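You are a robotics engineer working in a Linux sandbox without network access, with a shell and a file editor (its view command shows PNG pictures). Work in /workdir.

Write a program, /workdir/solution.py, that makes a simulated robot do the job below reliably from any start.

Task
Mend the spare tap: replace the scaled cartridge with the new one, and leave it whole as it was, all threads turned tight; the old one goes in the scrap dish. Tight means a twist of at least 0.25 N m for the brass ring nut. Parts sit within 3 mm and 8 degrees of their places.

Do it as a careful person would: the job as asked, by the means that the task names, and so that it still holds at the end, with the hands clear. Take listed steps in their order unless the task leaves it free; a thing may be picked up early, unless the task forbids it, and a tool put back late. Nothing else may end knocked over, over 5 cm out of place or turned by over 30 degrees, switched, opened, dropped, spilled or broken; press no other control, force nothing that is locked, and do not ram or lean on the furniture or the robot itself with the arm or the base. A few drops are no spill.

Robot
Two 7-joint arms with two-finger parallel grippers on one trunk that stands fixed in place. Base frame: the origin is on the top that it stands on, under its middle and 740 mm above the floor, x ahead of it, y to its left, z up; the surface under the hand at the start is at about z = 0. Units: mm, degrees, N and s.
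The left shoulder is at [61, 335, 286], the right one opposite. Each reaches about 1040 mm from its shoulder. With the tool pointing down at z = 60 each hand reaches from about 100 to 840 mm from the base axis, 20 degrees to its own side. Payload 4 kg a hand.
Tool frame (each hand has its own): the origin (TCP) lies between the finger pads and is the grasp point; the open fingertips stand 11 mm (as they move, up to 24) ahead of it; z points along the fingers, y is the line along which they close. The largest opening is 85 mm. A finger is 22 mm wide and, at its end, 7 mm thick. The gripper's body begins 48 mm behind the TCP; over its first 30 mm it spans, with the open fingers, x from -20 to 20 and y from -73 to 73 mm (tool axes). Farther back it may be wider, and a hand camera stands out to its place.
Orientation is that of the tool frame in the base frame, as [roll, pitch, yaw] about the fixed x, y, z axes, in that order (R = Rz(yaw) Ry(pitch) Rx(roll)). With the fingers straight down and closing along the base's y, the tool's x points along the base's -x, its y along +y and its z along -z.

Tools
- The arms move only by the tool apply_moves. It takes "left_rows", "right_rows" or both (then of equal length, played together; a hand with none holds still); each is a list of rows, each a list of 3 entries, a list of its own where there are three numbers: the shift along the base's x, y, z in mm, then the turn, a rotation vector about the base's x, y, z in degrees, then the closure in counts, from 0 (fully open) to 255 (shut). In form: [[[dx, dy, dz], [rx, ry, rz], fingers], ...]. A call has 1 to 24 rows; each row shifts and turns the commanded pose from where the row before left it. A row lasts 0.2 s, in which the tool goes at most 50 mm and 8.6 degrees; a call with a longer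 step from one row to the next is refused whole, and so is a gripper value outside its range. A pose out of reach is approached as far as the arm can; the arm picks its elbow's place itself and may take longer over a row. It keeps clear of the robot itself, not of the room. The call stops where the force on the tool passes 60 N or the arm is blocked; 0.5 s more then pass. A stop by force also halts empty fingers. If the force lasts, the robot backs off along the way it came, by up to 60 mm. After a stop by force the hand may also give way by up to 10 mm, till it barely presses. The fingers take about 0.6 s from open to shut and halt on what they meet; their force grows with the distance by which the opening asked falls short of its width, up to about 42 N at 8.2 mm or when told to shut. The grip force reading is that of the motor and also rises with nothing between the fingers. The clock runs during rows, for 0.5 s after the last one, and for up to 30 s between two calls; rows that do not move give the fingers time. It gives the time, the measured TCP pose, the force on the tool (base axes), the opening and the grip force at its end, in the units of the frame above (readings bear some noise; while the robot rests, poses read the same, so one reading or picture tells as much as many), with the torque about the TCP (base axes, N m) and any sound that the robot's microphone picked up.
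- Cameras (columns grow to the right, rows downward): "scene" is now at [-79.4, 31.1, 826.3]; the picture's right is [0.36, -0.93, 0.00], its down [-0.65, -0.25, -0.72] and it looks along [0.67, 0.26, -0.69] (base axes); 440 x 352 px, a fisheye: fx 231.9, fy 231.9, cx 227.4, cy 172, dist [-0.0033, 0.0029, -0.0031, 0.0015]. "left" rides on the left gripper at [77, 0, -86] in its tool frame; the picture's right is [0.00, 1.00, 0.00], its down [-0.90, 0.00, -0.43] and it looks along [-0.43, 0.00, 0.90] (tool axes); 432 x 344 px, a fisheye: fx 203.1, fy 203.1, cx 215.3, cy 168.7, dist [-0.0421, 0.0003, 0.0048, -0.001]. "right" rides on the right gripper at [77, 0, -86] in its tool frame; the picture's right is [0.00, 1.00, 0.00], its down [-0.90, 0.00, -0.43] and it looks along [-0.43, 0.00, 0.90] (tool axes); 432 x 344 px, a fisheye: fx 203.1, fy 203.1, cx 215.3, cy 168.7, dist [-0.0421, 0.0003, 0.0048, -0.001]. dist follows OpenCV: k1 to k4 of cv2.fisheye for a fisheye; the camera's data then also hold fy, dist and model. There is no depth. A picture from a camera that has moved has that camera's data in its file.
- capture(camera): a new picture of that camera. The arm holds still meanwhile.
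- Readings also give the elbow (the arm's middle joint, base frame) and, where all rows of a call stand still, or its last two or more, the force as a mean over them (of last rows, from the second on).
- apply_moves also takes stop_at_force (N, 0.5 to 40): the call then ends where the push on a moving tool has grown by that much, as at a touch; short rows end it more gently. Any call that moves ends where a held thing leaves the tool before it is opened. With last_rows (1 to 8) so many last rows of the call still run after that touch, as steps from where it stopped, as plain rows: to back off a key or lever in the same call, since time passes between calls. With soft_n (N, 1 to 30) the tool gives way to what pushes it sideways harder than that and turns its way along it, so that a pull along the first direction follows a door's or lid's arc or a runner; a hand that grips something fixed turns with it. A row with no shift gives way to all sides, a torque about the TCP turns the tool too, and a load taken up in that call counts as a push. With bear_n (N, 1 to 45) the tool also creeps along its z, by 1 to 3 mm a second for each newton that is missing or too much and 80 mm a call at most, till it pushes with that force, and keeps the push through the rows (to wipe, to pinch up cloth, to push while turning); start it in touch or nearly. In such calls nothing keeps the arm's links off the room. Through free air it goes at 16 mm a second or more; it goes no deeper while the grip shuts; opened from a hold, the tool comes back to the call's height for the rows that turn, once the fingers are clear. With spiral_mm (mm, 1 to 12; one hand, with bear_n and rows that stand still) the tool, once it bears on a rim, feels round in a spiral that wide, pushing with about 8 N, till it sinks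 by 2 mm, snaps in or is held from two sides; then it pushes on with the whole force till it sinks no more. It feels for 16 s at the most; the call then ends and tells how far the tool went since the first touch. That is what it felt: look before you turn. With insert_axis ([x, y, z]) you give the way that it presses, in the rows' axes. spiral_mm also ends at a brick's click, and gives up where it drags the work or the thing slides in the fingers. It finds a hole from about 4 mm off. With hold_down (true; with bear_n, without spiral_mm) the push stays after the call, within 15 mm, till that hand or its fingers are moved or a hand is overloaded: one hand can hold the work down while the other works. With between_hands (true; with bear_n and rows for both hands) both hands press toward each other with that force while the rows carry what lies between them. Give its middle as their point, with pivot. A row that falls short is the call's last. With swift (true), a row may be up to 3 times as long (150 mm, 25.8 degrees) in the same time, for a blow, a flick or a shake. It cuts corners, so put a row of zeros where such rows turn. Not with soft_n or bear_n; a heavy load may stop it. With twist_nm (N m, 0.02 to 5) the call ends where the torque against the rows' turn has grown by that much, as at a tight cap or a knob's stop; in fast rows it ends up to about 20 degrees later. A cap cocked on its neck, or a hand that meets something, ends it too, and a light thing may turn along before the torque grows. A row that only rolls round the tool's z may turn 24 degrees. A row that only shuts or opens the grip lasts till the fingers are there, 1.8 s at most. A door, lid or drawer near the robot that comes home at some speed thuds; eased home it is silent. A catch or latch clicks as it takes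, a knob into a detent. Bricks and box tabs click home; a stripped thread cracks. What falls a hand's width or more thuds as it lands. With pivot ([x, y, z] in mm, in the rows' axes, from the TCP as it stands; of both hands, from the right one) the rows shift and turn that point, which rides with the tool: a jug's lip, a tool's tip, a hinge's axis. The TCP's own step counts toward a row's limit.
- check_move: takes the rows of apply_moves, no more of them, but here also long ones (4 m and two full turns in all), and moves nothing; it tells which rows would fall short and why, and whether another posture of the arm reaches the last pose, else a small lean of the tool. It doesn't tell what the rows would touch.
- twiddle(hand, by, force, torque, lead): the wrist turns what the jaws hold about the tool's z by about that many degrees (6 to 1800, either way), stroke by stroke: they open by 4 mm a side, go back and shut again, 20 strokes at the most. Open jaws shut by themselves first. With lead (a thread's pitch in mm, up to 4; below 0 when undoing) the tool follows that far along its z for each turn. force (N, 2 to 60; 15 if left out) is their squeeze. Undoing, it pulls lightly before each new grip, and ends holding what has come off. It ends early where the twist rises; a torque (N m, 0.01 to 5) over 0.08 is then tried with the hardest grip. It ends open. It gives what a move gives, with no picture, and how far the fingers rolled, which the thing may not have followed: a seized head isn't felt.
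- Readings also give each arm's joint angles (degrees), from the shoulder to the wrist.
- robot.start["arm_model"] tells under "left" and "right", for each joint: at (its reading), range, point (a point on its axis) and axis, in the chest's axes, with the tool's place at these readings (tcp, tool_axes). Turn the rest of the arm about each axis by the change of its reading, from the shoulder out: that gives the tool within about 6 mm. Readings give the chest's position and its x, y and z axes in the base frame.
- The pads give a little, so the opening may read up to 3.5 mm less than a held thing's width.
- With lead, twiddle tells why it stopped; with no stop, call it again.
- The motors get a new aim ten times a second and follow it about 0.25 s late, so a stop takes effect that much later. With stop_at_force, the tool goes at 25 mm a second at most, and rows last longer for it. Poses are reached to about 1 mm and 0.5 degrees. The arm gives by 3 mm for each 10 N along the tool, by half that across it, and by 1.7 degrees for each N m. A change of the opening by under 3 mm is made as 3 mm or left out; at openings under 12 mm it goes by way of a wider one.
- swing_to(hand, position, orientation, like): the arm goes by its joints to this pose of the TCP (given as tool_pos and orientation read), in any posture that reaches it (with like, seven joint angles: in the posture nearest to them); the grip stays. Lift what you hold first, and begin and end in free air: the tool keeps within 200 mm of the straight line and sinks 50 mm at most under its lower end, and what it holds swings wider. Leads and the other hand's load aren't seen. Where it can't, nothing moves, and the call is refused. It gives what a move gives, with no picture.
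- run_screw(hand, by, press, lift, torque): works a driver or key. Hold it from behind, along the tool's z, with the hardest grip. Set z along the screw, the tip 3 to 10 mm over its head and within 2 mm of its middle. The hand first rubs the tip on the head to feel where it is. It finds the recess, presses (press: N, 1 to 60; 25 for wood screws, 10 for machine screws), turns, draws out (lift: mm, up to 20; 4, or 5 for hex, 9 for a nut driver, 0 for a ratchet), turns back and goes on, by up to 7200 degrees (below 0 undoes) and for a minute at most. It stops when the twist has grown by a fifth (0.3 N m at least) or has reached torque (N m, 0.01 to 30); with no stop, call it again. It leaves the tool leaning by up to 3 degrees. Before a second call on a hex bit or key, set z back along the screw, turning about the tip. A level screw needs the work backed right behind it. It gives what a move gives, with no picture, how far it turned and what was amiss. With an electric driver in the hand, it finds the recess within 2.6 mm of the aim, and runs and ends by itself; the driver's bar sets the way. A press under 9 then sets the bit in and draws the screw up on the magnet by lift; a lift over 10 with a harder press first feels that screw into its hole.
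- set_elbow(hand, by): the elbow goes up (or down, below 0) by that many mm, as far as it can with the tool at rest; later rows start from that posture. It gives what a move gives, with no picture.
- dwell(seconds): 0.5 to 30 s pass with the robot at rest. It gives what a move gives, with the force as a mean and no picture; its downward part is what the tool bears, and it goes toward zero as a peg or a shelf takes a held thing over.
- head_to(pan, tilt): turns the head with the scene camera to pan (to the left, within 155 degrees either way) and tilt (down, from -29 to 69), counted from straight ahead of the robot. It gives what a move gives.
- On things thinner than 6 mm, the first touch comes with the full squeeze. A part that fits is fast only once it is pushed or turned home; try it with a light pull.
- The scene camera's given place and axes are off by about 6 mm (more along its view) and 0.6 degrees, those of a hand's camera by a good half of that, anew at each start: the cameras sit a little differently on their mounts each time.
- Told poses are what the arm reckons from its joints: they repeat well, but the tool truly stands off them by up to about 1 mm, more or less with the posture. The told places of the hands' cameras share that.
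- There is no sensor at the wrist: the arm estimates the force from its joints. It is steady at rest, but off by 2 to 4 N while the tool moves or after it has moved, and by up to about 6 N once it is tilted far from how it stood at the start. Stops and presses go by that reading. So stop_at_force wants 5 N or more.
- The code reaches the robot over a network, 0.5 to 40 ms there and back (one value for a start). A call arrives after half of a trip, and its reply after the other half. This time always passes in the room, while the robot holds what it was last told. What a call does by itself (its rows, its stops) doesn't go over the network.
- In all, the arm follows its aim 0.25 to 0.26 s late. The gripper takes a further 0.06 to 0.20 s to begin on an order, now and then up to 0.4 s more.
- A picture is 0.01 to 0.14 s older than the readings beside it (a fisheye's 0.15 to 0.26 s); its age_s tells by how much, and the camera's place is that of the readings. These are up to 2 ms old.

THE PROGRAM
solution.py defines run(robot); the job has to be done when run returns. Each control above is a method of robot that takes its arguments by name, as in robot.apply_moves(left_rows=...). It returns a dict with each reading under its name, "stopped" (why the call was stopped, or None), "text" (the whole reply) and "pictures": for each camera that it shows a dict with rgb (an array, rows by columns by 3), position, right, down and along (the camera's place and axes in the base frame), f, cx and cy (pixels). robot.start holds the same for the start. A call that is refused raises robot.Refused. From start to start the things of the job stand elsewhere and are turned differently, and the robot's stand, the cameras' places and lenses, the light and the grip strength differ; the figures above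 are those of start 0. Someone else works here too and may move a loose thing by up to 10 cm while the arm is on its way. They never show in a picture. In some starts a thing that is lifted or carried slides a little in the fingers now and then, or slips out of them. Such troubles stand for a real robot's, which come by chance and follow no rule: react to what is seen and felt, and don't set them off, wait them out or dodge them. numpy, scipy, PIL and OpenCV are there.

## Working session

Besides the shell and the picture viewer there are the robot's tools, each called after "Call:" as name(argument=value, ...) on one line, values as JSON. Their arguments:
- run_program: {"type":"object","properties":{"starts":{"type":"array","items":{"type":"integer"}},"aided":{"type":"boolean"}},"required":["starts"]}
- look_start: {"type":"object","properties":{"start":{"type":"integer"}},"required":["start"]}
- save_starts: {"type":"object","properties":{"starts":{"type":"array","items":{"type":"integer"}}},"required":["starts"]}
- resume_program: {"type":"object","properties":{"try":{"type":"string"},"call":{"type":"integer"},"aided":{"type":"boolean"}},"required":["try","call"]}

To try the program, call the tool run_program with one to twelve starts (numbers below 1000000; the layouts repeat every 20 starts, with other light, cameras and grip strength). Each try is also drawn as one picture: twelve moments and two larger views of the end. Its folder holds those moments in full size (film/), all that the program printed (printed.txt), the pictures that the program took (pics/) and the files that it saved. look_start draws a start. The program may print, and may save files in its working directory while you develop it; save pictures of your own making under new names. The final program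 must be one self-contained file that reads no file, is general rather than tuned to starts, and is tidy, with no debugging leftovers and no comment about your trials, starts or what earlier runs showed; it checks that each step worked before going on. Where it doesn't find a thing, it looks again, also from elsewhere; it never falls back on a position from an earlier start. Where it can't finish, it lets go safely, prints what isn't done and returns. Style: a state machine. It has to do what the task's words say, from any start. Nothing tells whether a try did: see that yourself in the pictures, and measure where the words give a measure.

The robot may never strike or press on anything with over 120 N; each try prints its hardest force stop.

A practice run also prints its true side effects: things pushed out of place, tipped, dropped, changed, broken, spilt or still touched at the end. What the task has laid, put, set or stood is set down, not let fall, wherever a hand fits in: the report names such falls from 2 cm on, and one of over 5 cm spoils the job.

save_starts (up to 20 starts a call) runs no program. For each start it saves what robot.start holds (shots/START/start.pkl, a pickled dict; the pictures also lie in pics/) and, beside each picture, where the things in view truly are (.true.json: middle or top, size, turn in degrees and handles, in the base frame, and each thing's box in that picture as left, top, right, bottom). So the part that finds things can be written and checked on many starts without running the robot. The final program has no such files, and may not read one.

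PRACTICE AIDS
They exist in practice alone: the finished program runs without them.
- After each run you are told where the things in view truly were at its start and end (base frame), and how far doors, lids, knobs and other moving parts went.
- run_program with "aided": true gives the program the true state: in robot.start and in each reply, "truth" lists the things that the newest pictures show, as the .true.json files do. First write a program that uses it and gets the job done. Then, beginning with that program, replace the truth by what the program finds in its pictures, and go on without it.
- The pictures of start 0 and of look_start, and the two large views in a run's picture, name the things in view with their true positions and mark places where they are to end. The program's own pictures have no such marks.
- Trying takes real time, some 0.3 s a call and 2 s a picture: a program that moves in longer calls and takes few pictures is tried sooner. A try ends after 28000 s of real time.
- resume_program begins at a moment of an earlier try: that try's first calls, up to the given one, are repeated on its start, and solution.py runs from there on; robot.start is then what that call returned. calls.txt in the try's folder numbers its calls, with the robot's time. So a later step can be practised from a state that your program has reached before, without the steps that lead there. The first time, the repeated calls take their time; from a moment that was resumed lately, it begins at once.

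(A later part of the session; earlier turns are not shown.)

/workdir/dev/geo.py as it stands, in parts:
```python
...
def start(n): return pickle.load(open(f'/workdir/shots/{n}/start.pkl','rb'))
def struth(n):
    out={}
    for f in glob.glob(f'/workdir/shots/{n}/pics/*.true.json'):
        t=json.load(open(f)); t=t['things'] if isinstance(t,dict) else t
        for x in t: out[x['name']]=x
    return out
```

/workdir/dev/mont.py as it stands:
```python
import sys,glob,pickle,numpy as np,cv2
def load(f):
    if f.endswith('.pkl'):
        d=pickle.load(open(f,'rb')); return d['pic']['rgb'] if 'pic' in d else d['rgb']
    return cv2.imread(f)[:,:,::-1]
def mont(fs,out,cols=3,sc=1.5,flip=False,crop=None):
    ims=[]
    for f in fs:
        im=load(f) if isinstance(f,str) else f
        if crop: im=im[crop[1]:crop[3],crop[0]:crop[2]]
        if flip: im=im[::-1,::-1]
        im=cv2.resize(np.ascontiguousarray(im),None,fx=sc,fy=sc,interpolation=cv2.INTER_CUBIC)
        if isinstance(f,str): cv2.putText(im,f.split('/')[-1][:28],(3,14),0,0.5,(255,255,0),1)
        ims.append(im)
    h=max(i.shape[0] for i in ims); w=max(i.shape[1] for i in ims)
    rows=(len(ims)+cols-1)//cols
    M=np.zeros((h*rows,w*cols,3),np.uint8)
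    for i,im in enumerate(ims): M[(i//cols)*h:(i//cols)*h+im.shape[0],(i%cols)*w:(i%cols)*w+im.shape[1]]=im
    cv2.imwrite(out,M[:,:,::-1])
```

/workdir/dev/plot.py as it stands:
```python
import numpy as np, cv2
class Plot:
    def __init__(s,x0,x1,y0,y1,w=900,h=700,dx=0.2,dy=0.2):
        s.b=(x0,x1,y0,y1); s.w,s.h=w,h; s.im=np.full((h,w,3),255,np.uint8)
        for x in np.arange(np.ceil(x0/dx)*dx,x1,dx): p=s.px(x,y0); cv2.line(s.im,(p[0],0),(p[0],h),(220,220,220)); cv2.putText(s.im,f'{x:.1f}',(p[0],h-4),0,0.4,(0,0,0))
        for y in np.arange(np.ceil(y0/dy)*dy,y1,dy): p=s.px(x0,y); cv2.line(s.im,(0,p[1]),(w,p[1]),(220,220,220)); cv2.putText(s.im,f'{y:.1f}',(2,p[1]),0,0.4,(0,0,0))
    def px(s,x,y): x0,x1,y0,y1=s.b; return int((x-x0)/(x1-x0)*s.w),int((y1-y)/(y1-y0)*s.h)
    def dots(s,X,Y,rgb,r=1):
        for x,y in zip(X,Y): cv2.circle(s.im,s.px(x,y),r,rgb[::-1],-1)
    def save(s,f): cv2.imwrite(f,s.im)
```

View /workdir/pics/a.png

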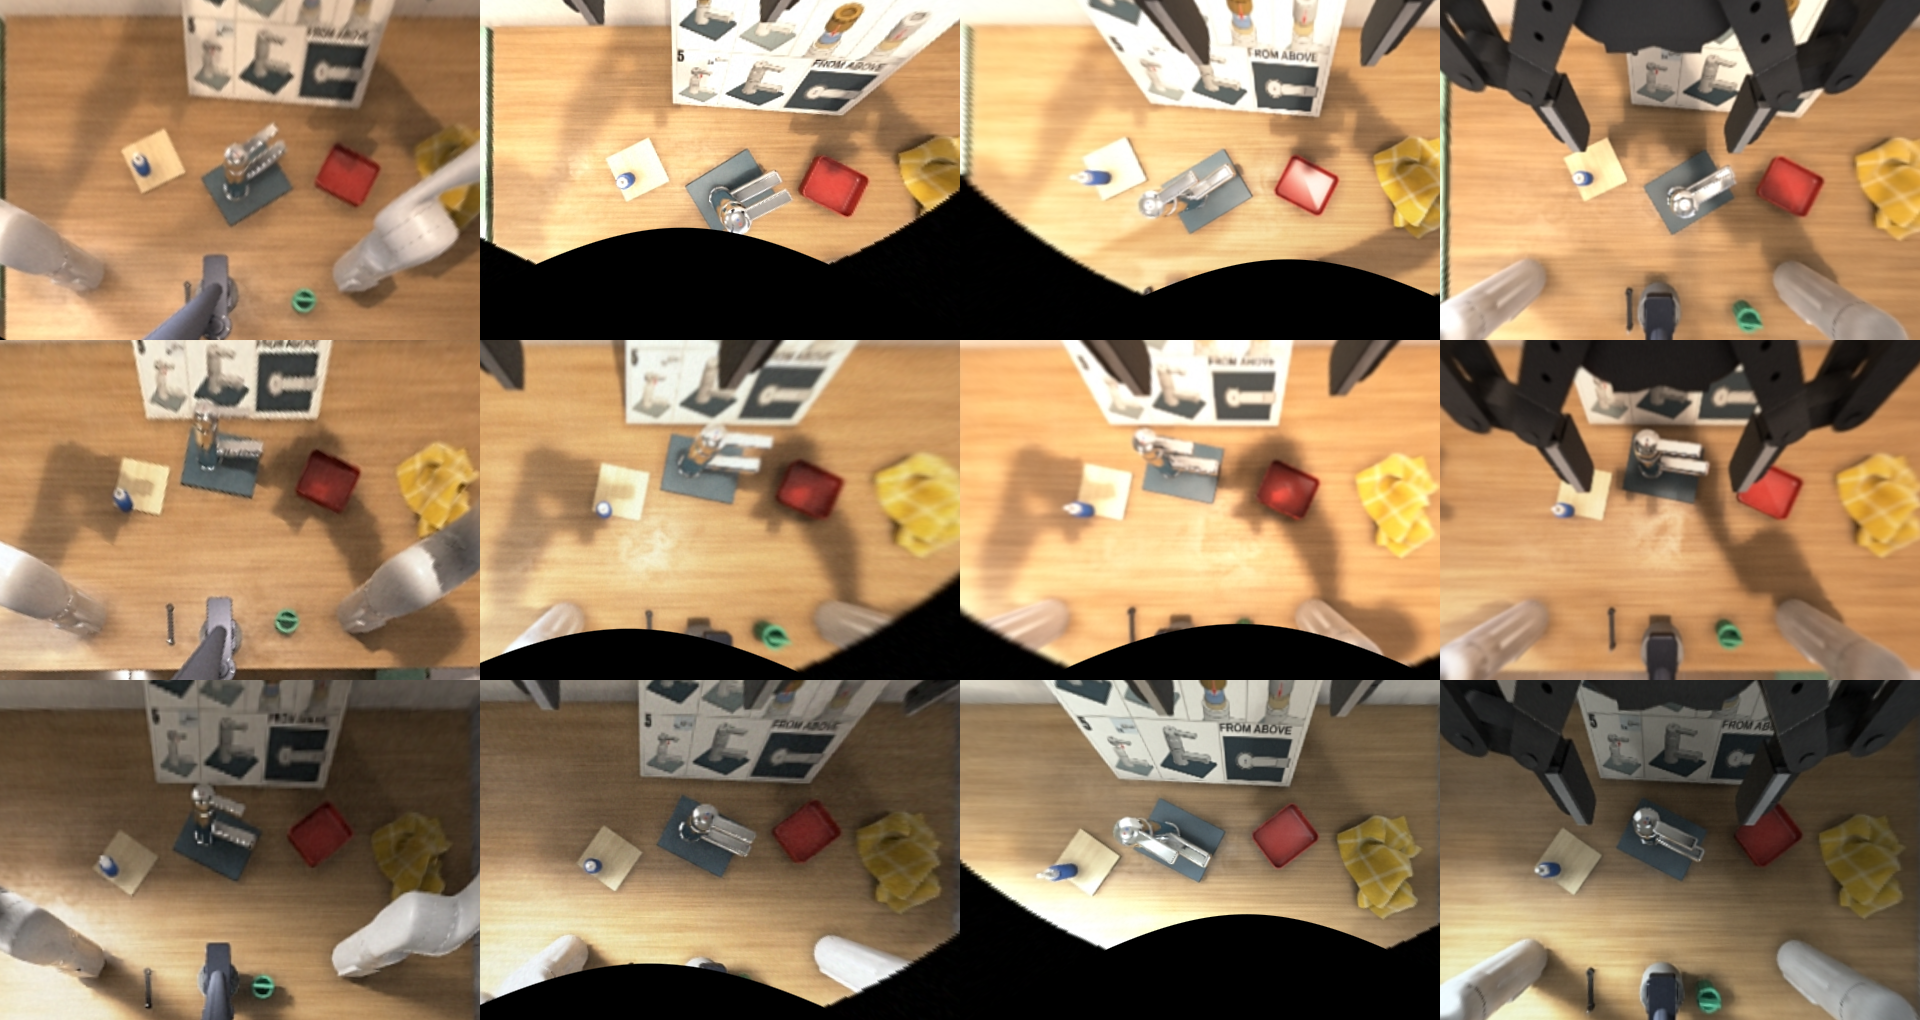

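```bash
cd /workdir && rm -f pics/a.png && python3 - <<'EOF'
import sys; sys.path.insert(0,'dev')
from geo import *
for n in (0,1): print(struth(n)['scrap dish'])
for k in ('spare mixer tap','mixer handle','new cartridge'): print(struth(0)[k])
EOF
sed -i "s/        for x in t: out\[x\['name'\]\]=x/        for x in t:\n            if 'centre' not in x: x['centre']=[v for k,v in x.items() if isinstance(v,list) and len(v)==3][0]\n            out[x['name']]=x/" dev/geo.py && python3 dev/t2.py && echo ok
```

```text
{'name': 'scrap dish', 'top': [318.0, -264.0, 4.0], 'size': [124.0, 104.0], 'yaw': -115.0}
{'name': 'scrap dish', 'centre': [292.0, -314.0, 13.0], 'size': [130.0, 110.0, 25.0], 'yaw': -117.0, 'tilt': 0, 'foot_top_z': [0.0, 25.0], 'box': [45, 25, 106, 99]}
{'name': 'spare mixer tap', 'centre': [243.0, 8.0, 52.0], 'size': [190.0, 140.0, 104.0], 'yaw': -122.0, 'tilt': 0, 'foot_top_z': [0.0, 104.0], 'box': [103, 25, 210, 120]}
{'name': 'mixer handle', 'centre': [244.0, 8.0, 149.0], 'size': [117.0, 48.0, 36.0], 'yaw': -122.0, 'tilt': 0, 'foot_top_z': [131.0, 167.0], 'box': [97, 40, 173, 98]}
{'name': 'new cartridge', 'centre': [410.0, 258.0, 41.0], 'size': [35.0, 35.0, 66.0], 'yaw': -110.0, 'tilt': 0, 'foot_top_z': [8.0, 74.0], 'box': [256, 130, 274, 149]}Traceback (most recent call last):
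  File "/workdir/dev/t2.py", line 18, in <module>
    for x,col in ((W[:60],(255,140,0)),(box('spare mixer tap',85,60,9),(0,140,140)),(box('scrap dish',40,40,4),(255,0,0)),(box('cartridge board',50,50,8),(0,200,0)),(box('new cartridge',12,12,30,6),(0,0,255))):
                                                                                                                           ~~~^^^^^^^^^^^^^^^^^^^^^^^^^^^
  File "/workdir/dev/t2.py", line 16, in box
    t=T[k]; a=np.radians(t['yaw']); R=np.array([[np.cos(a),np.sin(a)],[-np.sin(a),np.cos(a)]])
      ~^^^
KeyError: 'cartridge board'
```

```bash
cd /workdir && sed -i "s/            t=T\[k\]; a=/            if k not in T: return np.zeros((0,3))\n            t=T[k]; a=/" dev/t2.py && python3 dev/t2.py && echo ok
```

```text
ok
```

View /workdir/pics/a.png

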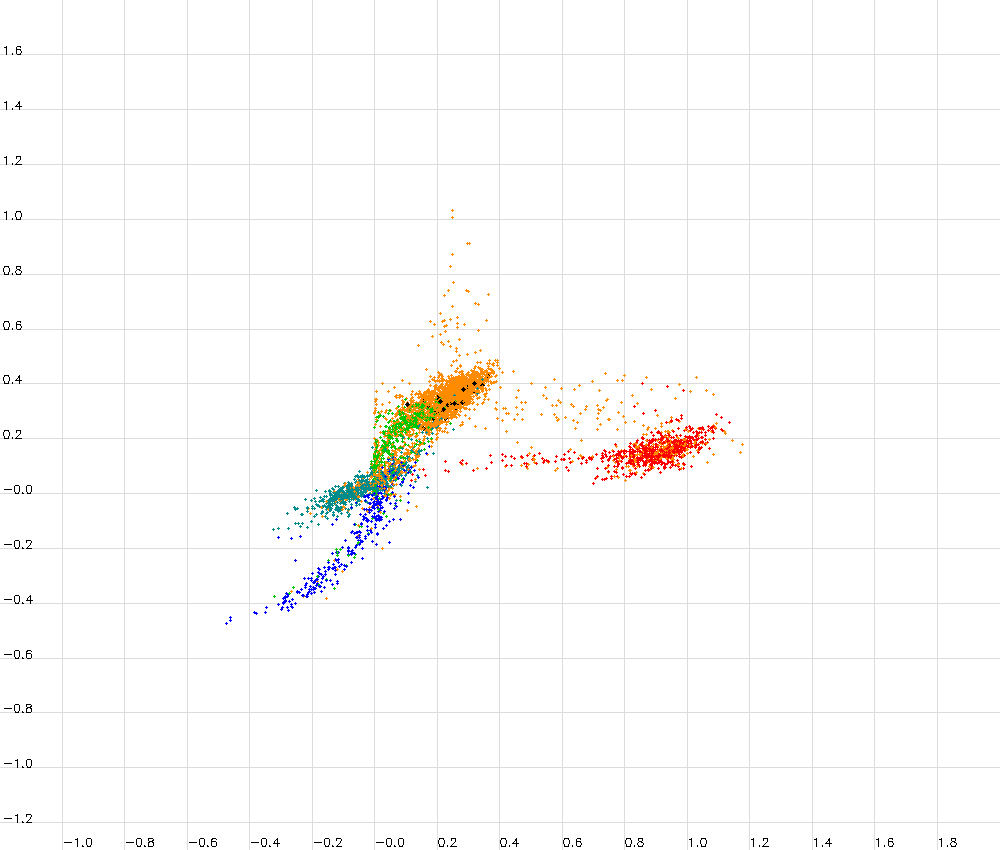

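```bash
mkdir -p /workdir/src && cd /workdir && cat > src/a_head.py <<'EOF'
"""Replace the cartridge of a mixer tap and put the tap together again.

The right hand does the work and looks with its own camera.  Lengths are in mm,
angles in degrees, and places in the base frame unless it says otherwise.
"""
from dataclasses import dataclass

import cv2
import numpy as np
from scipy.optimize import least_squares
from scipy.spatial.transform import Rotation

UP = np.array([0.0, 0.0, 1.0])


class Trouble(Exception):
    """A step did not work out."""


def wrap(angle):
    return (angle + 180.0) % 360.0 - 180.0


def heading(angle):
    return np.array([np.cos(np.radians(angle)), np.sin(np.radians(angle)), 0.0])


def bearing(vector):
    return float(np.degrees(np.arctan2(vector[1], vector[0])))


def turn(axis, angle):
    return Rotation.from_euler(axis, angle, degrees=True).as_matrix()


def at(place, z):
    return np.array([place[0], place[1], z], float)


def apart(a, b):
    return float(np.hypot(a[0] - b[0], a[1] - b[1]))


def ramp(value, zero, one):
    return np.clip((value - zero) / (one - zero), 0.0, 1.0)

EOF
cat > src/b_view.py <<'EOF'

# ---------------------------------------------------------------- pictures

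class View:
    """A fisheye picture with its camera's pose and its colour classes."""

    def __init__(self, picture, hand=None, mount=np.zeros(6)):
        self.rgb = picture["rgb"].astype(np.float32)
        self.focal = np.array([picture["f"], picture.get("fy", picture["f"])])
        self.middle = np.array([picture["cx"], picture["cy"]])
        self.dist = np.array(picture["dist"], float)
        self.told_place = np.array(picture["position"], float)
        u, _, vt = np.linalg.svd([picture["right"], picture["down"], picture["along"]])
        self.told_axes = u @ vt
        self.hand = hand
        self.remount(mount)

        smooth = cv2.GaussianBlur(self.rgb, (0, 0), 0.7)
        red, green, blue = np.moveaxis(np.log(smooth + 6.0), 2, 0)
        self.ruddy, self.sallow = red - green, green - blue
        self.light = smooth.mean(axis=2)
        warmth = self.ruddy + self.sallow
        self.lit = cv2.erode((cv2.blur(self.light, (5, 5)) > 9).astype(np.float32), np.ones((7, 7)))
        self.wood = (ramp(self.ruddy, 0.06, 0.13) * ramp(self.ruddy, 0.56, 0.48)
                     * ramp(self.sallow, 0.15, 0.22) * ramp(self.sallow, 0.62, 0.54))
        self.teal = (ramp(self.ruddy, 0.05, -0.01) * ramp(self.sallow, -0.28, -0.2)
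                     * ramp(self.sallow, 0.16, 0.1) * ramp(self.light, 200, 170))
        self.red = ramp(self.ruddy - self.sallow, 0.2, 0.4)
        self.blue = ramp(self.sallow, -0.1, -0.22)
        self.grey = ramp(np.abs(warmth - 0.1), 0.3, 0.18)

    def remount(self, mount):
        """Correct the told pose by a shift and a turn in the camera's own axes."""
        self.place = self.told_place + mount[:3] @ self.told_axes
        self.axes = cv2.Rodrigues(np.radians(mount[3:6]))[0] @ self.told_axes

    def project(self, points):
        ray = (points - self.place) @ self.axes.T
        side = np.hypot(ray[..., 0], ray[..., 1]) + 1e-9
        angle = np.arctan2(side, ray[..., 2])
        bent = angle * np.polyval(np.append(self.dist[::-1], 1.0), angle ** 2)
        return ray[..., :2] * (bent / side)[..., None] * self.focal + self.middle

    @staticmethod
    def pick(layer, pixels):
        flat = pixels.reshape(-1, 2).astype(np.float32)
        padded = np.pad(flat, ((0, -len(flat) % 256), (0, 0))).reshape(-1, 256, 2)
        values = cv2.remap(layer, padded, None, cv2.INTER_LINEAR)
        return values.reshape(-1, *layer.shape[2:])[:len(flat)].reshape(pixels.shape[:-1] + layer.shape[2:])

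    def read(self, layer, points):
        return self.pick(layer, self.project(points))

    def shows(self, points):
        """Which points lie in the picture and are not behind the gripper."""
        pixels = self.project(points)
        seen = (np.hypot(*np.moveaxis((pixels - self.middle) / self.focal, -1, 0)) < 1.02)
        seen &= (pixels > 4).all(-1) & (pixels < np.array(self.rgb.shape[1::-1]) - 5).all(-1)
        if self.hand is None:
            return seen
        tcp, axes, opening = self.hand
        eye = (self.place - tcp) @ axes
        ray = (points - self.place) @ axes
        for x in (-20.0, -12.0, 0.0, 12.0, 20.0):
            share = (x - eye[0]) / np.minimum(ray[..., 0], -1e-6)
            side = np.abs(eye[1] + share * ray[..., 1]) - opening / 2
            ahead = eye[2] + share * ray[..., 2]
            tip = fingertip(opening) + 3.0
            finger = (abs(x) < 15) & (ahead < tip) & (side > -2) & (side < 13 + 0.55 * (tip - ahead))
            links = (ahead < tip - 42) & (side > 0.6 * (ahead - tip + 42)) & (side < 45)
            palm = (ahead < -46) & (side < 45)
            seen &= ~((finger | links | palm) & (share < 1.0))
        return seen


def fingertip(opening):
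    """How far the fingertips stand ahead of the TCP."""
    return float(np.interp(opening, [0, 35, 50, 62, 74, 85], [24, 23.6, 21.5, 19, 15.5, 11]))


class Grid:
    """Square cells on a level plane."""

    def __init__(self, low, high, cell):
        self.low, self.cell = np.array(low[:2], float), cell
        x, y = (np.arange(low[i], high[i], cell) for i in (0, 1))
        self.xy = np.stack(np.meshgrid(x, y, indexing="ij"), -1)

    def points(self, z):
        return np.dstack([self.xy, np.full(self.xy.shape[:2], float(z))])

    def value(self, layer, points):
        index = np.rint((points[..., :2] - self.low) / self.cell).astype(int)
        index = np.clip(index, 0, np.array(layer.shape) - 1)
        return layer[index[..., 0], index[..., 1]]


TABLE = Grid((-40, -620), (720, 520), 4.0)


def rim_points(size, yaw, step, margin=0.0):
    """Points round a level rectangle about the origin, and their outward normals."""
    points, normals = [], []
    for quarter in range(4):
        out, along = heading(yaw + 90 * quarter), heading(yaw + 90 * quarter + 90)
        half = size[1 - quarter % 2] / 2 - margin
        for offset in np.linspace(-half, half, int(2 * half / step) + 1):
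            points.append(out * size[quarter % 2] / 2 + along * offset)
            normals.append(out)
    return np.array(points), np.array(normals)


def find_rectangle(inside, outside, size, gap):
    """The middle, yaw and score of the rectangle on TABLE that best parts two classes."""
    reach = int((np.hypot(*size) / 2 + gap) / TABLE.cell) + 2
    best = (0.0, None, 0.0)
    for yaw in np.arange(0.0, 180.0, 4.0):
        points, normals = rim_points(size, yaw, 6.0, 8.0)
        shares = []
        for layer, side in ((inside, -gap), (outside, gap)):
            kernel = np.zeros((2 * reach + 1,) * 2, np.float32)
            index = np.rint((points + side * normals)[:, :2] / TABLE.cell).astype(int) + reach
            np.add.at(kernel, tuple(index.T), 1.0 / len(points))
            shares.append(cv2.filter2D(layer.astype(np.float32), -1, kernel, borderType=cv2.BORDER_CONSTANT))
        score = cv2.GaussianBlur(shares[0] * shares[1], (0, 0), 1.0)
        cell = np.unravel_index(score.argmax(), score.shape)
        if score[cell] > best[0]:
            best = (float(score[cell]), at(TABLE.xy[cell], 0), yaw)
    return best


def table_layer(views, name, z):
    """The most that any of the views shows of a colour class on each cell of TABLE."""
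    points = TABLE.points(z)
    return np.max([view.read(getattr(view, name), points) * view.shows(points) for view in views], axis=0)

EOF
cat > src/c_tap.py <<'EOF'

# ---------------------------------------------------------------- the tap

PLATE_SIZE, PLATE_TOP, PLATE_OFFSET = (190.0, 140.0), 8.0, 35.0


@dataclass
class Tap:
    """The foot of the tap's axis and the direction of its spout."""
    place: np.ndarray
    yaw: float

    def plate_middle(self):
        return self.place + PLATE_OFFSET * heading(self.yaw)

    def outline(self, eye):
        """Points where the plate ends against the table for this eye, and their normals."""
        points, normals = rim_points(PLATE_SIZE, self.yaw, 5.0, 8.0)
        points = points + self.plate_middle()
        facing = ((eye - points) * normals).sum(axis=1) > 0
        return points + np.where(facing, 0.0, PLATE_TOP)[:, None] * UP, normals

    def hides(self, eye, points):
        """Which points the tap's body, spout or lever may cover."""
        hidden = np.zeros(points.shape[:-1], bool)
        along, across = heading(self.yaw), heading(self.yaw + 90)
        for z in np.arange(10.0, 175.0, 8.0):
            share = (z - eye[2]) / (points[..., 2] - eye[2])
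            spot = eye + share[..., None] * (points - eye) - self.place
            u, v = spot @ along, spot @ across
            hidden |= np.hypot(u, v) < 31
            if 55 < z < 100 or z > 145:
                hidden |= (u > 0) & (u < (138 if z < 100 else 99)) & (np.abs(v) < 19)
        return hidden


def find_tap(views):
    """A rough pose of the tap, from its dark plate on the table, or None."""
    teal = table_layer(views, "teal", PLATE_TOP)
    score, middle, yaw = find_rectangle(teal, table_layer(views, "wood", 0), PLATE_SIZE, 8.0)
    if score < 0.25:
        return None
    along, across = np.meshgrid(np.linspace(-85, 85, 35), np.linspace(-60, 60, 25))
    top = at(middle, PLATE_TOP) + along[..., None] * heading(yaw) + across[..., None] * heading(yaw + 90)

    def bare_share(tap):
        bare = [view.read(view.teal, top)[view.shows(top) & ~tap.hides(view.place, top)] for view in views]
        return np.concatenate(bare).mean()

    return max((Tap(middle - PLATE_OFFSET * heading(way), way) for way in (yaw, yaw - 180)), key=bare_share)


def plate_edges(view, tap, reach):
    """Where the plate's outline is seen: the points' numbers, their pixels and normals."""
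    points, normals = tap.outline(view.place)
    pixels = view.project(points)
    tangent = view.project(points + np.cross(UP, normals)) - pixels
    across = tangent[:, ::-1] * [1, -1] / np.linalg.norm(tangent, axis=1)[:, None]
    across *= np.sign(((view.project(points + normals) - pixels) * across).sum(axis=1))[:, None]
    steps = np.arange(-reach - 4, reach + 4.01, 0.25)
    lines = pixels[:, None] + steps[:, None] * across[:, None]
    teal, wood = view.pick(view.teal, lines), view.pick(view.wood, lines)
    red = view.pick(view.rgb, lines) @ np.array([1.0, 0.0, -0.7], np.float32)
    slope = (red[:, 20:-12] - red[:, 12:-20]) * teal[:, :-32] * np.maximum(wood[:, 32:], 0.3)
    clear = np.ones(len(points), bool)
    for side in (-6.0, 6.0):
        clear &= view.shows(points + side * normals) & ~tap.hides(view.place, points + side * normals)
    numbers, found = [], []
    for i in np.flatnonzero(clear & (slope.max(axis=1) > 5)):
        stretch = red[i, slope[i].argmax():][2:31]
        low, high = stretch[:3].mean(), stretch[-3:].mean()
        if high - low > 12:
            bright = np.clip((stretch - low) / (high - low), -0.1, 1.1)
            offset = steps[slope[i].argmax() + 30] + 0.125 - 0.25 * bright.sum()
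            numbers.append(i)
            found.append(pixels[i] + offset * across[i])
    return numbers, np.reshape(found, (-1, 2)), across[numbers]


def fit_tap(views, tap, mount=None):
    """Refine the tap's pose on the plate's edges, and the camera's mount if one is given.

    Returns the pose, the mount and the share of the outline that fits.
    """
    state = np.concatenate([tap.place[:2], [tap.yaw, 0.0], [] if mount is None else mount])

    def pose(values):
        if mount is not None:
            for view in views:
                view.remount(values[4:])
        return Tap(at(values, 0), values[2])

    def misses(values, edges):
        guess = pose(values)
        return np.concatenate([
            ((view.project(guess.outline(view.place)[0][numbers]) - pixels) * across).sum(axis=1) + values[3]
            for view, (numbers, pixels, across) in zip(views, edges)])

    def cost(values, edges):
        prior = values[3:] / np.array([0.5, 3, 3, 3, 0.4, 0.4, 0.4])[:len(values) - 3]
        return np.concatenate([misses(values, edges), 0.5 * prior])

    for reach in (9, 4, 2):
        edges = [plate_edges(view, pose(state), reach) for view in views]
        if sum(len(numbers) for numbers, _, _ in edges) < 20:
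            return tap, mount, 0.0
        state = least_squares(cost, state, args=(edges,), loss="cauchy", f_scale=reach / 5, max_nfev=20).x
    fitting = (np.abs(misses(state, edges)) < 0.8).sum()
    share = fitting / (len(views) * len(tap.outline(UP)[0]))
    return pose(state), (None if mount is None else state[4:]), share

EOF
cat > dev/lib.py <<'EOF'
import sys,pickle,glob,time,os
sys.path.insert(0,'/workdir/dev')
from mont import mont
for f in sorted(glob.glob('/workdir/src/[a-e]_*.py')): exec(compile(open(f).read(),f,'exec'))
from geo import start,struth
def hand_of(r,h): return (np.array(r[h+'_tool_pos'],float),Rotation.from_euler('xyz',r[h+'_orientation'],degrees=True).as_matrix(),r[h+'_grip_width'])
def load(f,h='right',mount=np.zeros(6)):
    d=pickle.load(open(f,'rb')); v=View(d['pic'],hand_of(d['read'],h) if h else None,mount); v.T={x['name']:x for x in (d.get('truth') or [])}; v.f=f; v.d=d; return v
def true_tap(T):
    t=T['spare mixer tap']; u=heading(t['yaw']); c=[at(t['centre'],0)-35*u]
    return Tap(np.mean(c,0),t['yaw'])
def draw(v,pts=(),s=2,col=(0,255,0),px=()):
    im=cv2.resize(np.clip(v.rgb,0,255).astype(np.uint8),None,fx=s,fy=s,interpolation=cv2.INTER_CUBIC)
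    cols=[(0,255,0),(255,0,255),(0,255,255),(255,255,0)]
    for P,c in zip([v.project(np.asarray(p)).reshape(-1,2) for p in pts]+list(px),cols):
        for u in P: cv2.circle(im,tuple(np.rint(((u+0.5)*s-0.5)*16).astype(int)),12,c,-1,cv2.LINE_AA,4)
    return im
np.set_printoptions(precision=2,suppress=True,linewidth=200)
EOF
cat > dev/t3.py <<'EOF'
from lib import *
for n in range(20):
    s=start(n); T=struth(n); tt=true_tap(T); t0=time.time()
    vs=[View(s['pictures']['scene'])]+[View(s['pictures'][h],hand_of(s,h)) for h in('left','right')]
    out=[]
    for vv in (vs,vs[:1],vs[2:]):
        t=find_tap(vv); out.append(None if t is None else np.r_[(t.place-tt.place)[:2],wrap(t.yaw-tt.yaw)].round())
    print(n,*out,round(time.time()-t0,2))
for n in (1,5,8):
    fs=sorted(glob.glob(f'/workdir/runs/016_start{n}/snap*.pkl'))
    vs=[load(f) for f in fs[4:8]]; tt=true_tap(vs[0].T); t=find_tap(vs); t0=time.time()
    t,m,sh=fit_tap(vs,t,np.zeros(6)); print(n,t.place-tt.place,t.yaw-tt.yaw,m,sh,'dome',t.place[:2]-vs[0].T['chrome dome cover']['centre'][:2],time.time()-t0)
    for f in fs[3:]:
        v=load(f,mount=m); t2,_,sh=fit_tap([v],t); print('   ',f[-18:],t2.place-t.place,round(t2.yaw-t.yaw,2),round(sh,2))
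EOF
cd dev && python3 t3.py
```

```text
0 [ 2.  3. -2.] [ 6.  3. -2.] [ 6.  7. -2.] 0.66
1 [-2.  2. -1.] [ 73.  27. -89.] [-6. 10. -1.] 0.66
2 [1. 1. 0.] [5. 1. 0.] [1. 5. 0.] 0.64
3 [ 1.  1. -2.] [-3.  5. -2.] [ 1.  1. -2.] 0.62
4 [-0. -1. -1.] [-19. -46. 179.] None 0.62
5 [-3.  5.  1.] [13.  1.  1.] [ 4.  9. -3.] 0.62
6 [ 3. -1. -1.] [ 7.  3. -1.] [ 7.  3. -1.] 0.62
7 [ 0. -2.  0.] [8. 6. 0.] [ 4. -2.  0.] 0.63
8 [ 3.  2. -3.] [-4. 15.  1.] [-4.  3.  1.] 0.62
9 [-6.  1.  1.] [2. 5. 1.] [ -6. -16.  93.] 0.63
10 [-1.  0.  2.] [-3.  4. -2.] [-1.  8.  2.] 0.62
11 [ 0. -2.  1.] [ 4. -6.  1.] None 0.62
12 [-4.  3.  2.] [ 0. -1.  2.] [ 28. -41.  90.] 0.61
13 [ 4.  6. -3.] [20. 10. -3.] [ 4.  6. -3.] 0.6
14 [ 1.  2. -4.] [15.  0.  0.] [ 1.  2. -4.] 0.62
15 [-2.  2.  1.] [16.  5. -3.] [2. 2. 1.] 0.59
16 [13.  4.  0.] [17. 12.  0.] [9. 4. 0.] 0.61
17 [-2.  0. -1.] [ 2.  0. -1.] [-2.  0. -1.] 0.61
18 [1. 4. 2.] [ -9. -19.  90.] [  75.  -66. -178.] 0.61
19 [-1.  1. -1.] [  3. -15.  -1.] [-1.  5. -1.] 0.61Traceback (most recent call last):
  File "/workdir/dev/t3.py", line 11, in <module>
    vs=[load(f) for f in fs[4:8]]; tt=true_tap(vs[0].T); t=find_tap(vs); t0=time.time()
        ~~~~^^^
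  File "/workdir/dev/lib.py", line 8, in load
    d=pickle.load(open(f,'rb')); v=View(d['pic'],hand_of(d['read'],h) if h else None,mount); v.T={x['name']:x for x in (d.get('truth') or [])}; v.f=f; v.d=d; return v
                                                 ~~~~~~~^^^^^^^^^^^^^
  File "/workdir/dev/lib.py", line 6, in hand_of
    def hand_of(r,h): return (np.array(r[h+'_tool_pos'],float),Rotation.from_euler('xyz',r[h+'_orientation'],degrees=True).as_matrix(),r[h+'_grip_width'])
                                       ~^^^^^^^^^^^^^^^
KeyError: 'right_tool_pos'
```

```bash
cd /workdir/dev && python3 - <<'EOF'
import pickle
d=pickle.load(open('/workdir/runs/016_start1/snap_05_cal.pkl','rb')); print(d['read']); print({k:v for k,v in d['pic'].items() if k!='rgb'})
EOF
grep -n "cal\|handle" ../runs/016_start1/printed.txt | head -5
```

```text
{'stopped': None, 'text': 'taken', 'taken': ''}
{'position': array([ 1.981e+02, -3.000e-01,  3.150e+02]), 'right': array([ 0.5675,  0.8234, -0.0037]), 'down': array([ 0.7445, -0.5112,  0.4294]), 'along': array([ 0.3516, -0.2464, -0.9031]), 'f': 203.1, 'cx': 215.3, 'cy': 168.7, 'fy': 203.1, 'dist': array([-0.0421,  0.0003,  0.0048, -0.001 ]), 'model': 'fisheye', 'age_s': 0.193}
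1:handle p [261.1, -44.4, 156.2] F [-3.3, -1.5, 1.4] Tz -0.01 w 47.9  
```

```bash
cd /workdir/dev && python3 - <<'EOF'
from lib import *
for n in (0,1,5,8,13):
    s=start(n); p,R,w=hand_of(s,'right'); c=s['pictures']['right']; print(n,(c['position']-p)@R,c['along']@R,c['right']@R,c['f'],c['cx'],c['cy'],c['dist'][0], s['pictures']['scene']['position'],s['chest position'], s['arm_model']['right'].keys() if n==0 else '')
s=start(0); print(s['arm_model']['right'])
EOF
python3 - <<'EOF'
import re
s=open('/workdir/dev/lib.py').read()
s=s.replace("v=View(d['pic'],hand_of(d['read'],h) if h else None,mount)","v=View(d['pic'],d.get('hand') or (guess_hand(d['pic'],w) if h else None),mount)").replace("def load(f,h='right',mount=np.zeros(6)):","""def guess_hand(c,w):
    y=np.array(c['right']); a=np.array(c['along']); dn=np.array(c['down']); z=0.9023*a-0.431*dn; R=np.array([np.cross(y,z),y,z]).T
    return (np.array(c['position'])-R@[77,0,-86],R,w)
def load(f,h='right',mount=np.zeros(6),w=85):""")
open('/workdir/dev/lib.py','w').write(s)
s=open('/workdir/dev/t3.py').read().replace('for n in range(20)','for n in range(0)').replace("v=load(f,mount=m)","v=load(f,mount=m,w=85 if f<fs[7] else 50)")
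open('/workdir/dev/t3.py','w').write(s)
EOF
python3 t3.py
```

```text
0 [ 76.2  -0.3 -85.2] [-0.43  0.    0.9 ] [-0.  1. -0.] 203.1 215.3 168.7 -0.0421 [-79.4  31.1 826.3] [0.2, -0.1, 285.8] dict_keys(['at', 'range', 'point', 'axis', 'slides', 'tcp', 'tool_axes'])
1 [ 76.9  -0.8 -84.8] [-0.43 -0.    0.9 ] [-0.  1.  0.] 203.1 215.3 168.7 -0.0421 [-116.3  -41.   795.9] [-0.1, -0.0, 285.9] 
5 [ 77.55  -0.4  -85.06] [-0.43  0.    0.9 ] [ 0.  1. -0.] 203.1 215.3 168.7 -0.0421 [-109.7  -28.9  794.5] [0.0, 0.2, 285.4] 
8 [ 75.8   0.6 -85. ] [-0.43  0.    0.9 ] [0. 1. 0.] 203.1 215.3 168.7 -0.0421 [-91.1   0.4 803.6] [-0.1, 0.0, 285.8] 
13 [ 77.5   -0.92 -84.9 ] [-0.43 -0.    0.9 ] [-0.  1. -0.] 203.1 215.3 168.7 -0.0421 [-81.6 -20.  817.7] [-0.1, 0.0, 285.6] 
{'at': [33.87, 8.33, -2.36, 70.65, 0.36, 101.01, 143.88], 'range': [[-175.0, 175.0], [-126.0, 126.0], [-175.0, 175.0], [2.0, 145.0], [-175.0, 175.0], [-117.0, 117.0], [-175.0, 175.0]], 'point': [[60.0, -330.0, -128.3], [63.0, -334.5, 0.0], [91.9, -322.8, 208.2], [113.4, -300.6, 416.4], [274.9, -174.9, 456.3], [358.7, -113.4, 476.6], [358.7, -113.3, 309.1]], 'axis': [[0.0, 0.0, 1.0], [-0.5573, 0.8303, 0.0], [-0.1203, -0.0807, -0.9894], [-0.5906, 0.8069, 0.006], [-0.7927, -0.5788, -0.1913], [-0.5896, 0.8077, -0.0002], [-0.0005, 0.0, 1.0]], 'slides': [False, False, False, False, False, False, False], 'tcp': [358.8, -113.3, 167.1], 'tool_axes': [[-1.0, -0.0002, -0.0005], [-0.0002, 1.0, 0.0001], [0.0005, 0.0, -1.0]]}
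1 [-0.23 -1.4   0.  ] -0.14403047772027122 [-0.41  2.6  -0.52  0.16  0.28  0.07] 0.5229166666666667 dome [-0.26 -1.4 ] 0.479999303817749
    snap_04_survey.pkl [-0.7 -1.3  0. ] 0.07 0.68
    t1/snap_05_cal.pkl [0.11 0.02 0.  ] 0.08 0.61
    t1/snap_06_cal.pkl [1.64 6.55 0.  ] 0.17 0.58
    t1/snap_07_cal.pkl [1.49 6.39 0.  ] 0.03 0.42
    t1/snap_08_cal.pkl [-0.05 -0.03  0.  ] -0.21 0.61
    p_09_prehandle.pkl [ 0.22 -0.1   0.  ] -0.05 0.57
    nap_10_hhandle.pkl [ 0.18 -0.29  0.  ] -0.14 0.6
    nap_11_phandle.pkl [0.22 0.9  0.  ] -0.31 0.42
    nap_12_phandle.pkl [0.98 7.11 0.  ] -0.13 0.53
    /snap_13_hdome.pkl [2.14 5.64 0.  ] 0.08 0.59
    /snap_14_press.pkl [2.4  5.18 0.  ] 0.1 0.58
    /snap_15_press.pkl [2.48 5.51 0.  ] 0.04 0.59
    /snap_16_press.pkl [2.37 5.26 0.  ] 0.04 0.59
5 [-14.7 -69.2   0. ] 179.61210554011086 [-0.56  2.95 -0.29 -0.04 -0.52 -0.1 ] 0.5375 dome [-15.02 -68.84] 0.5128498077392578
    snap_04_survey.pkl [-3.27  6.67  0.  ] 0.12 0.46
    t5/snap_05_cal.pkl [-3.65  5.69  0.  ] -0.23 0.38
    t5/snap_06_cal.pkl [-0.04 -0.2   0.  ] 0.08 0.68
    t5/snap_07_cal.pkl [5.44 3.83 0.  ] -0.07 0.4
    t5/snap_08_cal.pkl [-0.14 -0.09  0.  ] -0.09 0.54
    p_09_prehandle.pkl [-0.37 -0.04  0.  ] -0.2 0.46
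    nap_10_hhandle.pkl [-0.1   0.17  0.  ] -0.03 0.55
    nap_11_phandle.pkl [-5.02  4.57  0.  ] 0.52 0.23
    nap_12_phandle.pkl [-3.16  6.09  0.  ] 0.3 0.59
    /snap_13_hdome.pkl [-0.35 -0.3   0.  ] -0.06 0.48
    /snap_14_press.pkl [-0.66 -0.1   0.  ] -0.07 0.45
    /snap_15_press.pkl [-0.03  0.24  0.  ] -0.09 0.44
    /snap_16_press.pkl [-0.5  -0.08  0.  ] -0.1 0.47
8 [0.34 0.49 0.  ] -0.03280620657844224 [ 2.91 -2.33  4.76  0.47 -0.21 -0.06] 0.5833333333333334 dome [ 1.23 -0.33] 0.4335641860961914
    snap_04_survey.pkl [4.3  7.65 0.  ] -0.13 0.62
    t8/snap_05_cal.pkl [-2.04  6.45  0.  ] -0.01 0.59
    t8/snap_06_cal.pkl [-0.07 -0.    0.  ] 0.01 0.77
    t8/snap_07_cal.pkl [6.38 1.94 0.  ] 0.05 0.51
    t8/snap_08_cal.pkl [-0.11 -0.1   0.  ] -0.13 0.62
    p_09_prehandle.pkl [-0.05 -0.08  0.  ] -0.04 0.59
    nap_10_hhandle.pkl [-0.34 -0.11  0.  ] -0.14 0.61
    nap_11_phandle.pkl [ 2.99 -4.29  0.  ] 0.32 0.35
    nap_12_phandle.pkl [-0.71  5.72  0.  ] 0.06 0.65
    /snap_13_hdome.pkl [ 0.52 -0.15  0.  ] -0.07 0.6
    /snap_14_press.pkl [ 0.08 -0.03  0.  ] -0.05 0.56
    /snap_15_press.pkl [ 0.09 -0.05  0.  ] -0.09 0.56
    /snap_16_press.pkl [ 0.13 -0.09  0.  ] -0.07 0.57
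```

```bash
cd /workdir/dev && cat > t4.py <<'EOF'
from lib import *
ims=[]
fs=sorted(glob.glob(f'/workdir/runs/016_start1/snap*.pkl'))
for f in fs[4:8]:
    v=load(f,w=85 if f<fs[7] else 62); t=true_tap(v.T); n,px,_=plate_edges(v,t,9)
    G=Grid((-100,-600),(800,600),9).points(0); 
    ims.append(draw(v,[t.outline(v.place)[0],G[~v.shows(G)]],px=[px],s=3)[100:800,300:1000])
mont(ims,'/workdir/pics/a.png',2,1,True)
EOF
rm -f ../pics/a.png; python3 t4.py
```

```text
(no output)
```

View /workdir/pics/a.png

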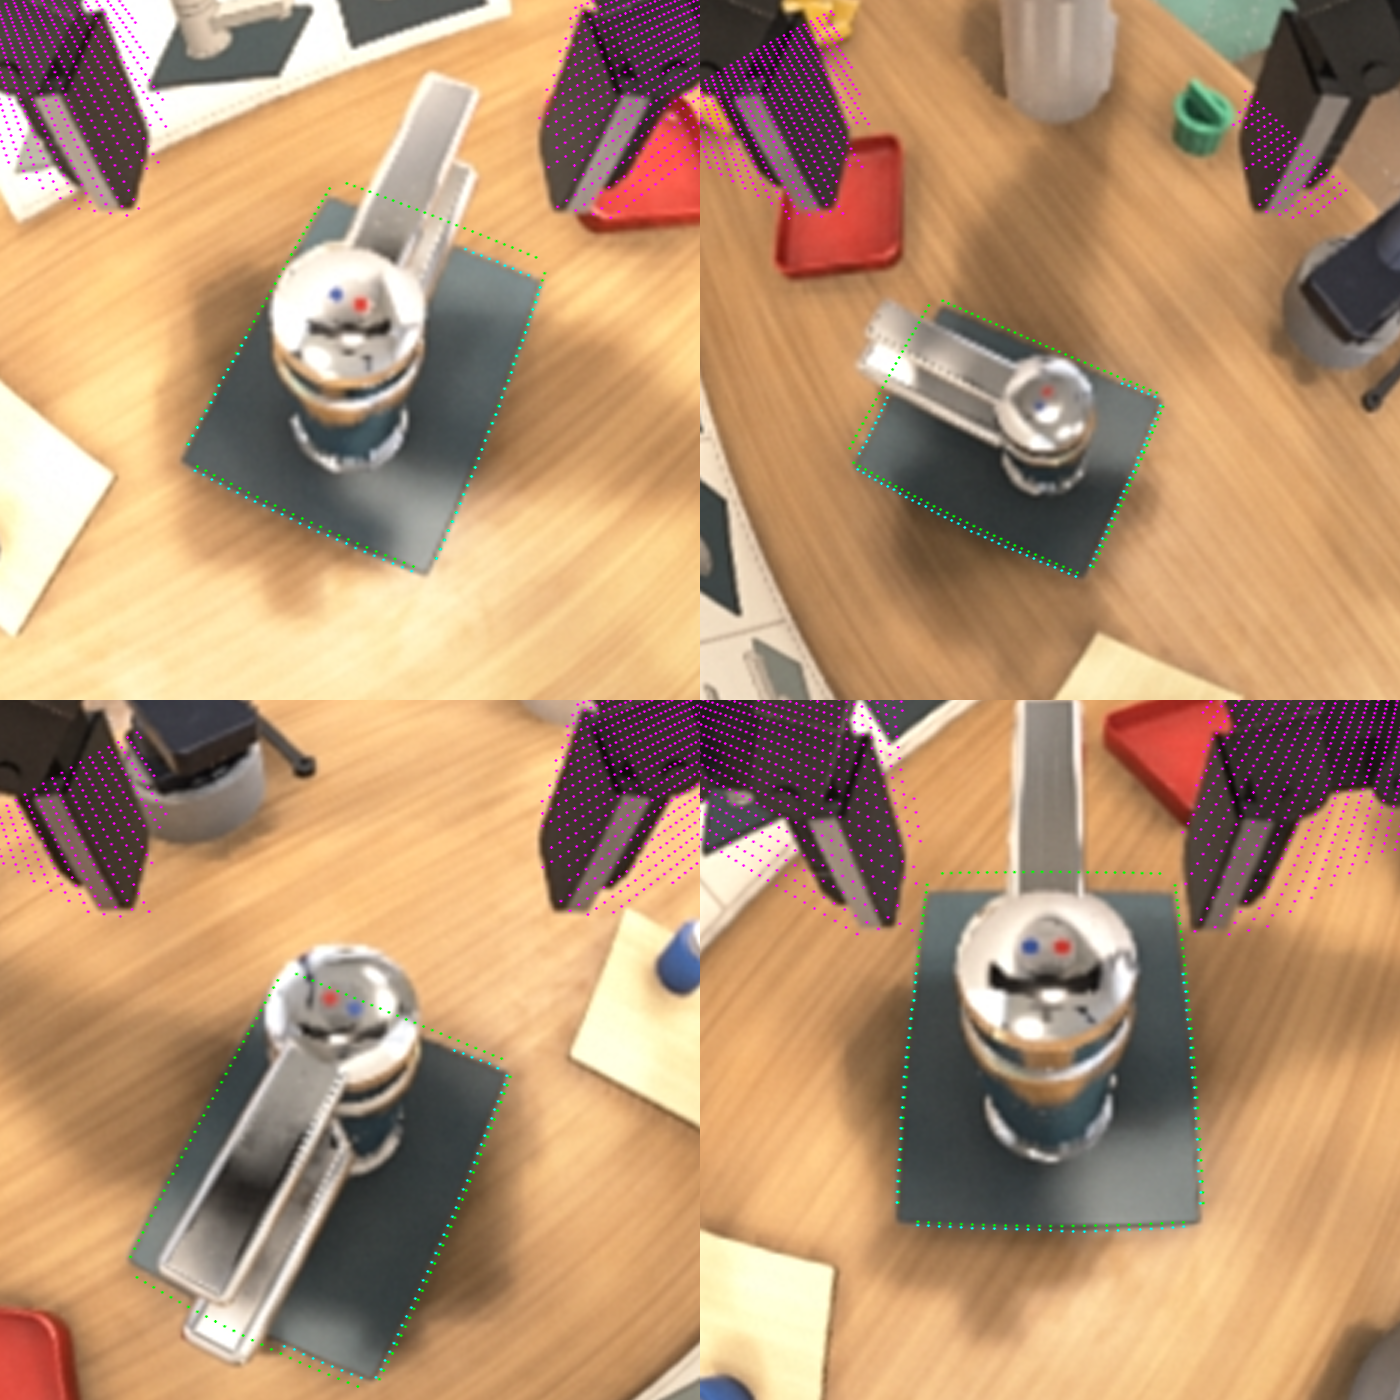

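```bash
cd /workdir/dev && sed -i 's/^PLATE_SIZE, PLATE_TOP, PLATE_OFFSET = .*/PLATE_SIZE, PLATE_TOP, PLATE_OFFSET = (180.0, 140.0), 10.0, 30.0/' ../src/c_tap.py && cat > t5.py <<'EOF'
import lib; from lib import *
D={n:[load(f,w=85 if i<3 else 55) for i,f in enumerate(sorted(glob.glob(f'/workdir/runs/016_start{n}/snap*.pkl'))[4:])] for n in (1,5,8)}
for top in (6,8,10,12,14):
    lib.PLATE_TOP=top; o=[]
    for n,vs in D.items():
        tt=true_tap(vs[0].T); t,m,sh=fit_tap(vs[:4],tt,np.zeros(6))
        r=[]
        for v in vs[:4]:
            nn,px,ac=plate_edges(v,t,2); r.append(((v.project(t.outline(v.place)[0][nn])-px)*ac).sum(1))
        r=np.concatenate(r)
        es=[]
        for v in vs: v.remount(m); es.append(fit_tap([v],t)[0].place-t.place)
        print(top,n,(t.place-tt.place)[:2],m,round(sh,2),'med',np.median(r).round(2),'mad',np.median(abs(r-np.median(r))).round(3),np.linalg.norm(es,axis=1).round(1))
EOF
python3 t5.py
```

```text
6 1 [-0.2  -1.54] [-1.04  2.04  1.81  0.11  0.18  0.05] 0.59 med -0.05 mad 0.106 [0.1 0.1 0.2 0.2 0.1 0.3 2.  0.9 0.5 0.8 0.6 0.8]
6 5 [-0.93 -0.53] [-0.46  2.38  1.47 -0.08 -0.47 -0.14] 0.61 med -0.12 mad 0.125 [0.4 0.2 0.2 0.2 0.2 0.2 2.2 0.6 0.6 0.8 0.1 0.6]
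6 8 [0.29 0.5 ] [ 3.01 -2.85  6.72  0.4  -0.18 -0.06] 0.66 med -0.11 mad 0.107 [0.2 0.1 0.2 0.1 0.  0.3 4.9 0.6 0.5 0.1 0.1 0.1]
8 1 [-0.19 -1.55] [-1.02  2.65  0.13  0.14  0.18  0.05] 0.59 med -0.02 mad 0.1 [0.1 0.1 0.2 0.1 0.1 0.3 0.9 0.4 0.4 0.8 0.6 0.8]
8 5 [-0.93 -0.56] [-0.51  3.11 -0.28 -0.06 -0.48 -0.14] 0.61 med -0.1 mad 0.128 [0.4 0.2 0.2 0.2 0.2 0.2 0.5 1.  0.5 0.7 0.1 0.6]
8 8 [0.27 0.47] [ 2.95 -2.16  4.83  0.43 -0.19 -0.06] 0.67 med -0.12 mad 0.111 [0.2 0.1 0.2 0.1 0.1 0.3 5.6 1.6 0.5 0.1 0.1 0.2]
10 1 [-0.18 -1.57] [-1.06  3.27 -1.56  0.17  0.17  0.05] 0.59 med 0.01 mad 0.103 [0.1 0.1 0.2 0.1 0.1 0.3 0.4 0.3 0.4 0.7 0.6 0.7]
10 5 [-0.94 -0.57] [-0.49  3.91 -2.05 -0.05 -0.47 -0.14] 0.61 med -0.1 mad 0.126 [0.4 0.2 0.2 0.3 0.2 0.2 2.6 2.5 0.5 0.7 0.1 0.5]
10 8 [0.26 0.44] [ 2.97 -1.4   2.99  0.44 -0.18 -0.07] 0.67 med -0.13 mad 0.11 [0.3 0.1 0.1 0.2 0.2 0.3 6.5 2.8 0.5 0.1 0.1 0.2]
12 1 [-0.16 -1.58] [-1.09  3.94 -3.43  0.2   0.17  0.05] 0.59 med 0.0 mad 0.102 [0.1 0.2 0.2 0.1 0.1 0.3 1.7 1.  0.3 0.7 0.6 0.6]
12 5 [-0.94 -0.6 ] [-0.58  4.64 -3.93 -0.03 -0.49 -0.14] 0.62 med -0.11 mad 0.13 [0.5 0.2 0.1 0.4 0.2 0.2 5.  4.3 0.5 0.6 0.2 0.5]
12 8 [0.25 0.42] [ 2.97 -0.69  1.16  0.46 -0.18 -0.06] 0.67 med -0.12 mad 0.116 [0.3 0.1 0.1 0.2 0.2 0.4 8.  3.9 0.5 0.1 0.1 0.2]
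14 1 [-0.15 -1.61] [-1.1   4.63 -5.38  0.23  0.16  0.04] 0.59 med -0.01 mad 0.102 [0.1 0.2 0.2 0.1 0.2 0.3 3.  1.7 0.3 0.7 0.6 0.6]
14 5 [-0.93 -0.61] [-0.53  5.34 -5.7  -0.01 -0.49 -0.14] 0.62 med -0.11 mad 0.128 [0.5 0.2 0.2 0.4 0.3 0.2 7.2 5.8 0.4 0.5 0.2 0.4]
14 8 [0.23 0.4 ] [ 2.98 -0.07 -0.6   0.49 -0.18 -0.06] 0.67 med -0.11 mad 0.12 [0.4 0.1 0.1 0.2 0.2 0.4 9.4 5.  0.6 0.1 0.2 0.2]
```

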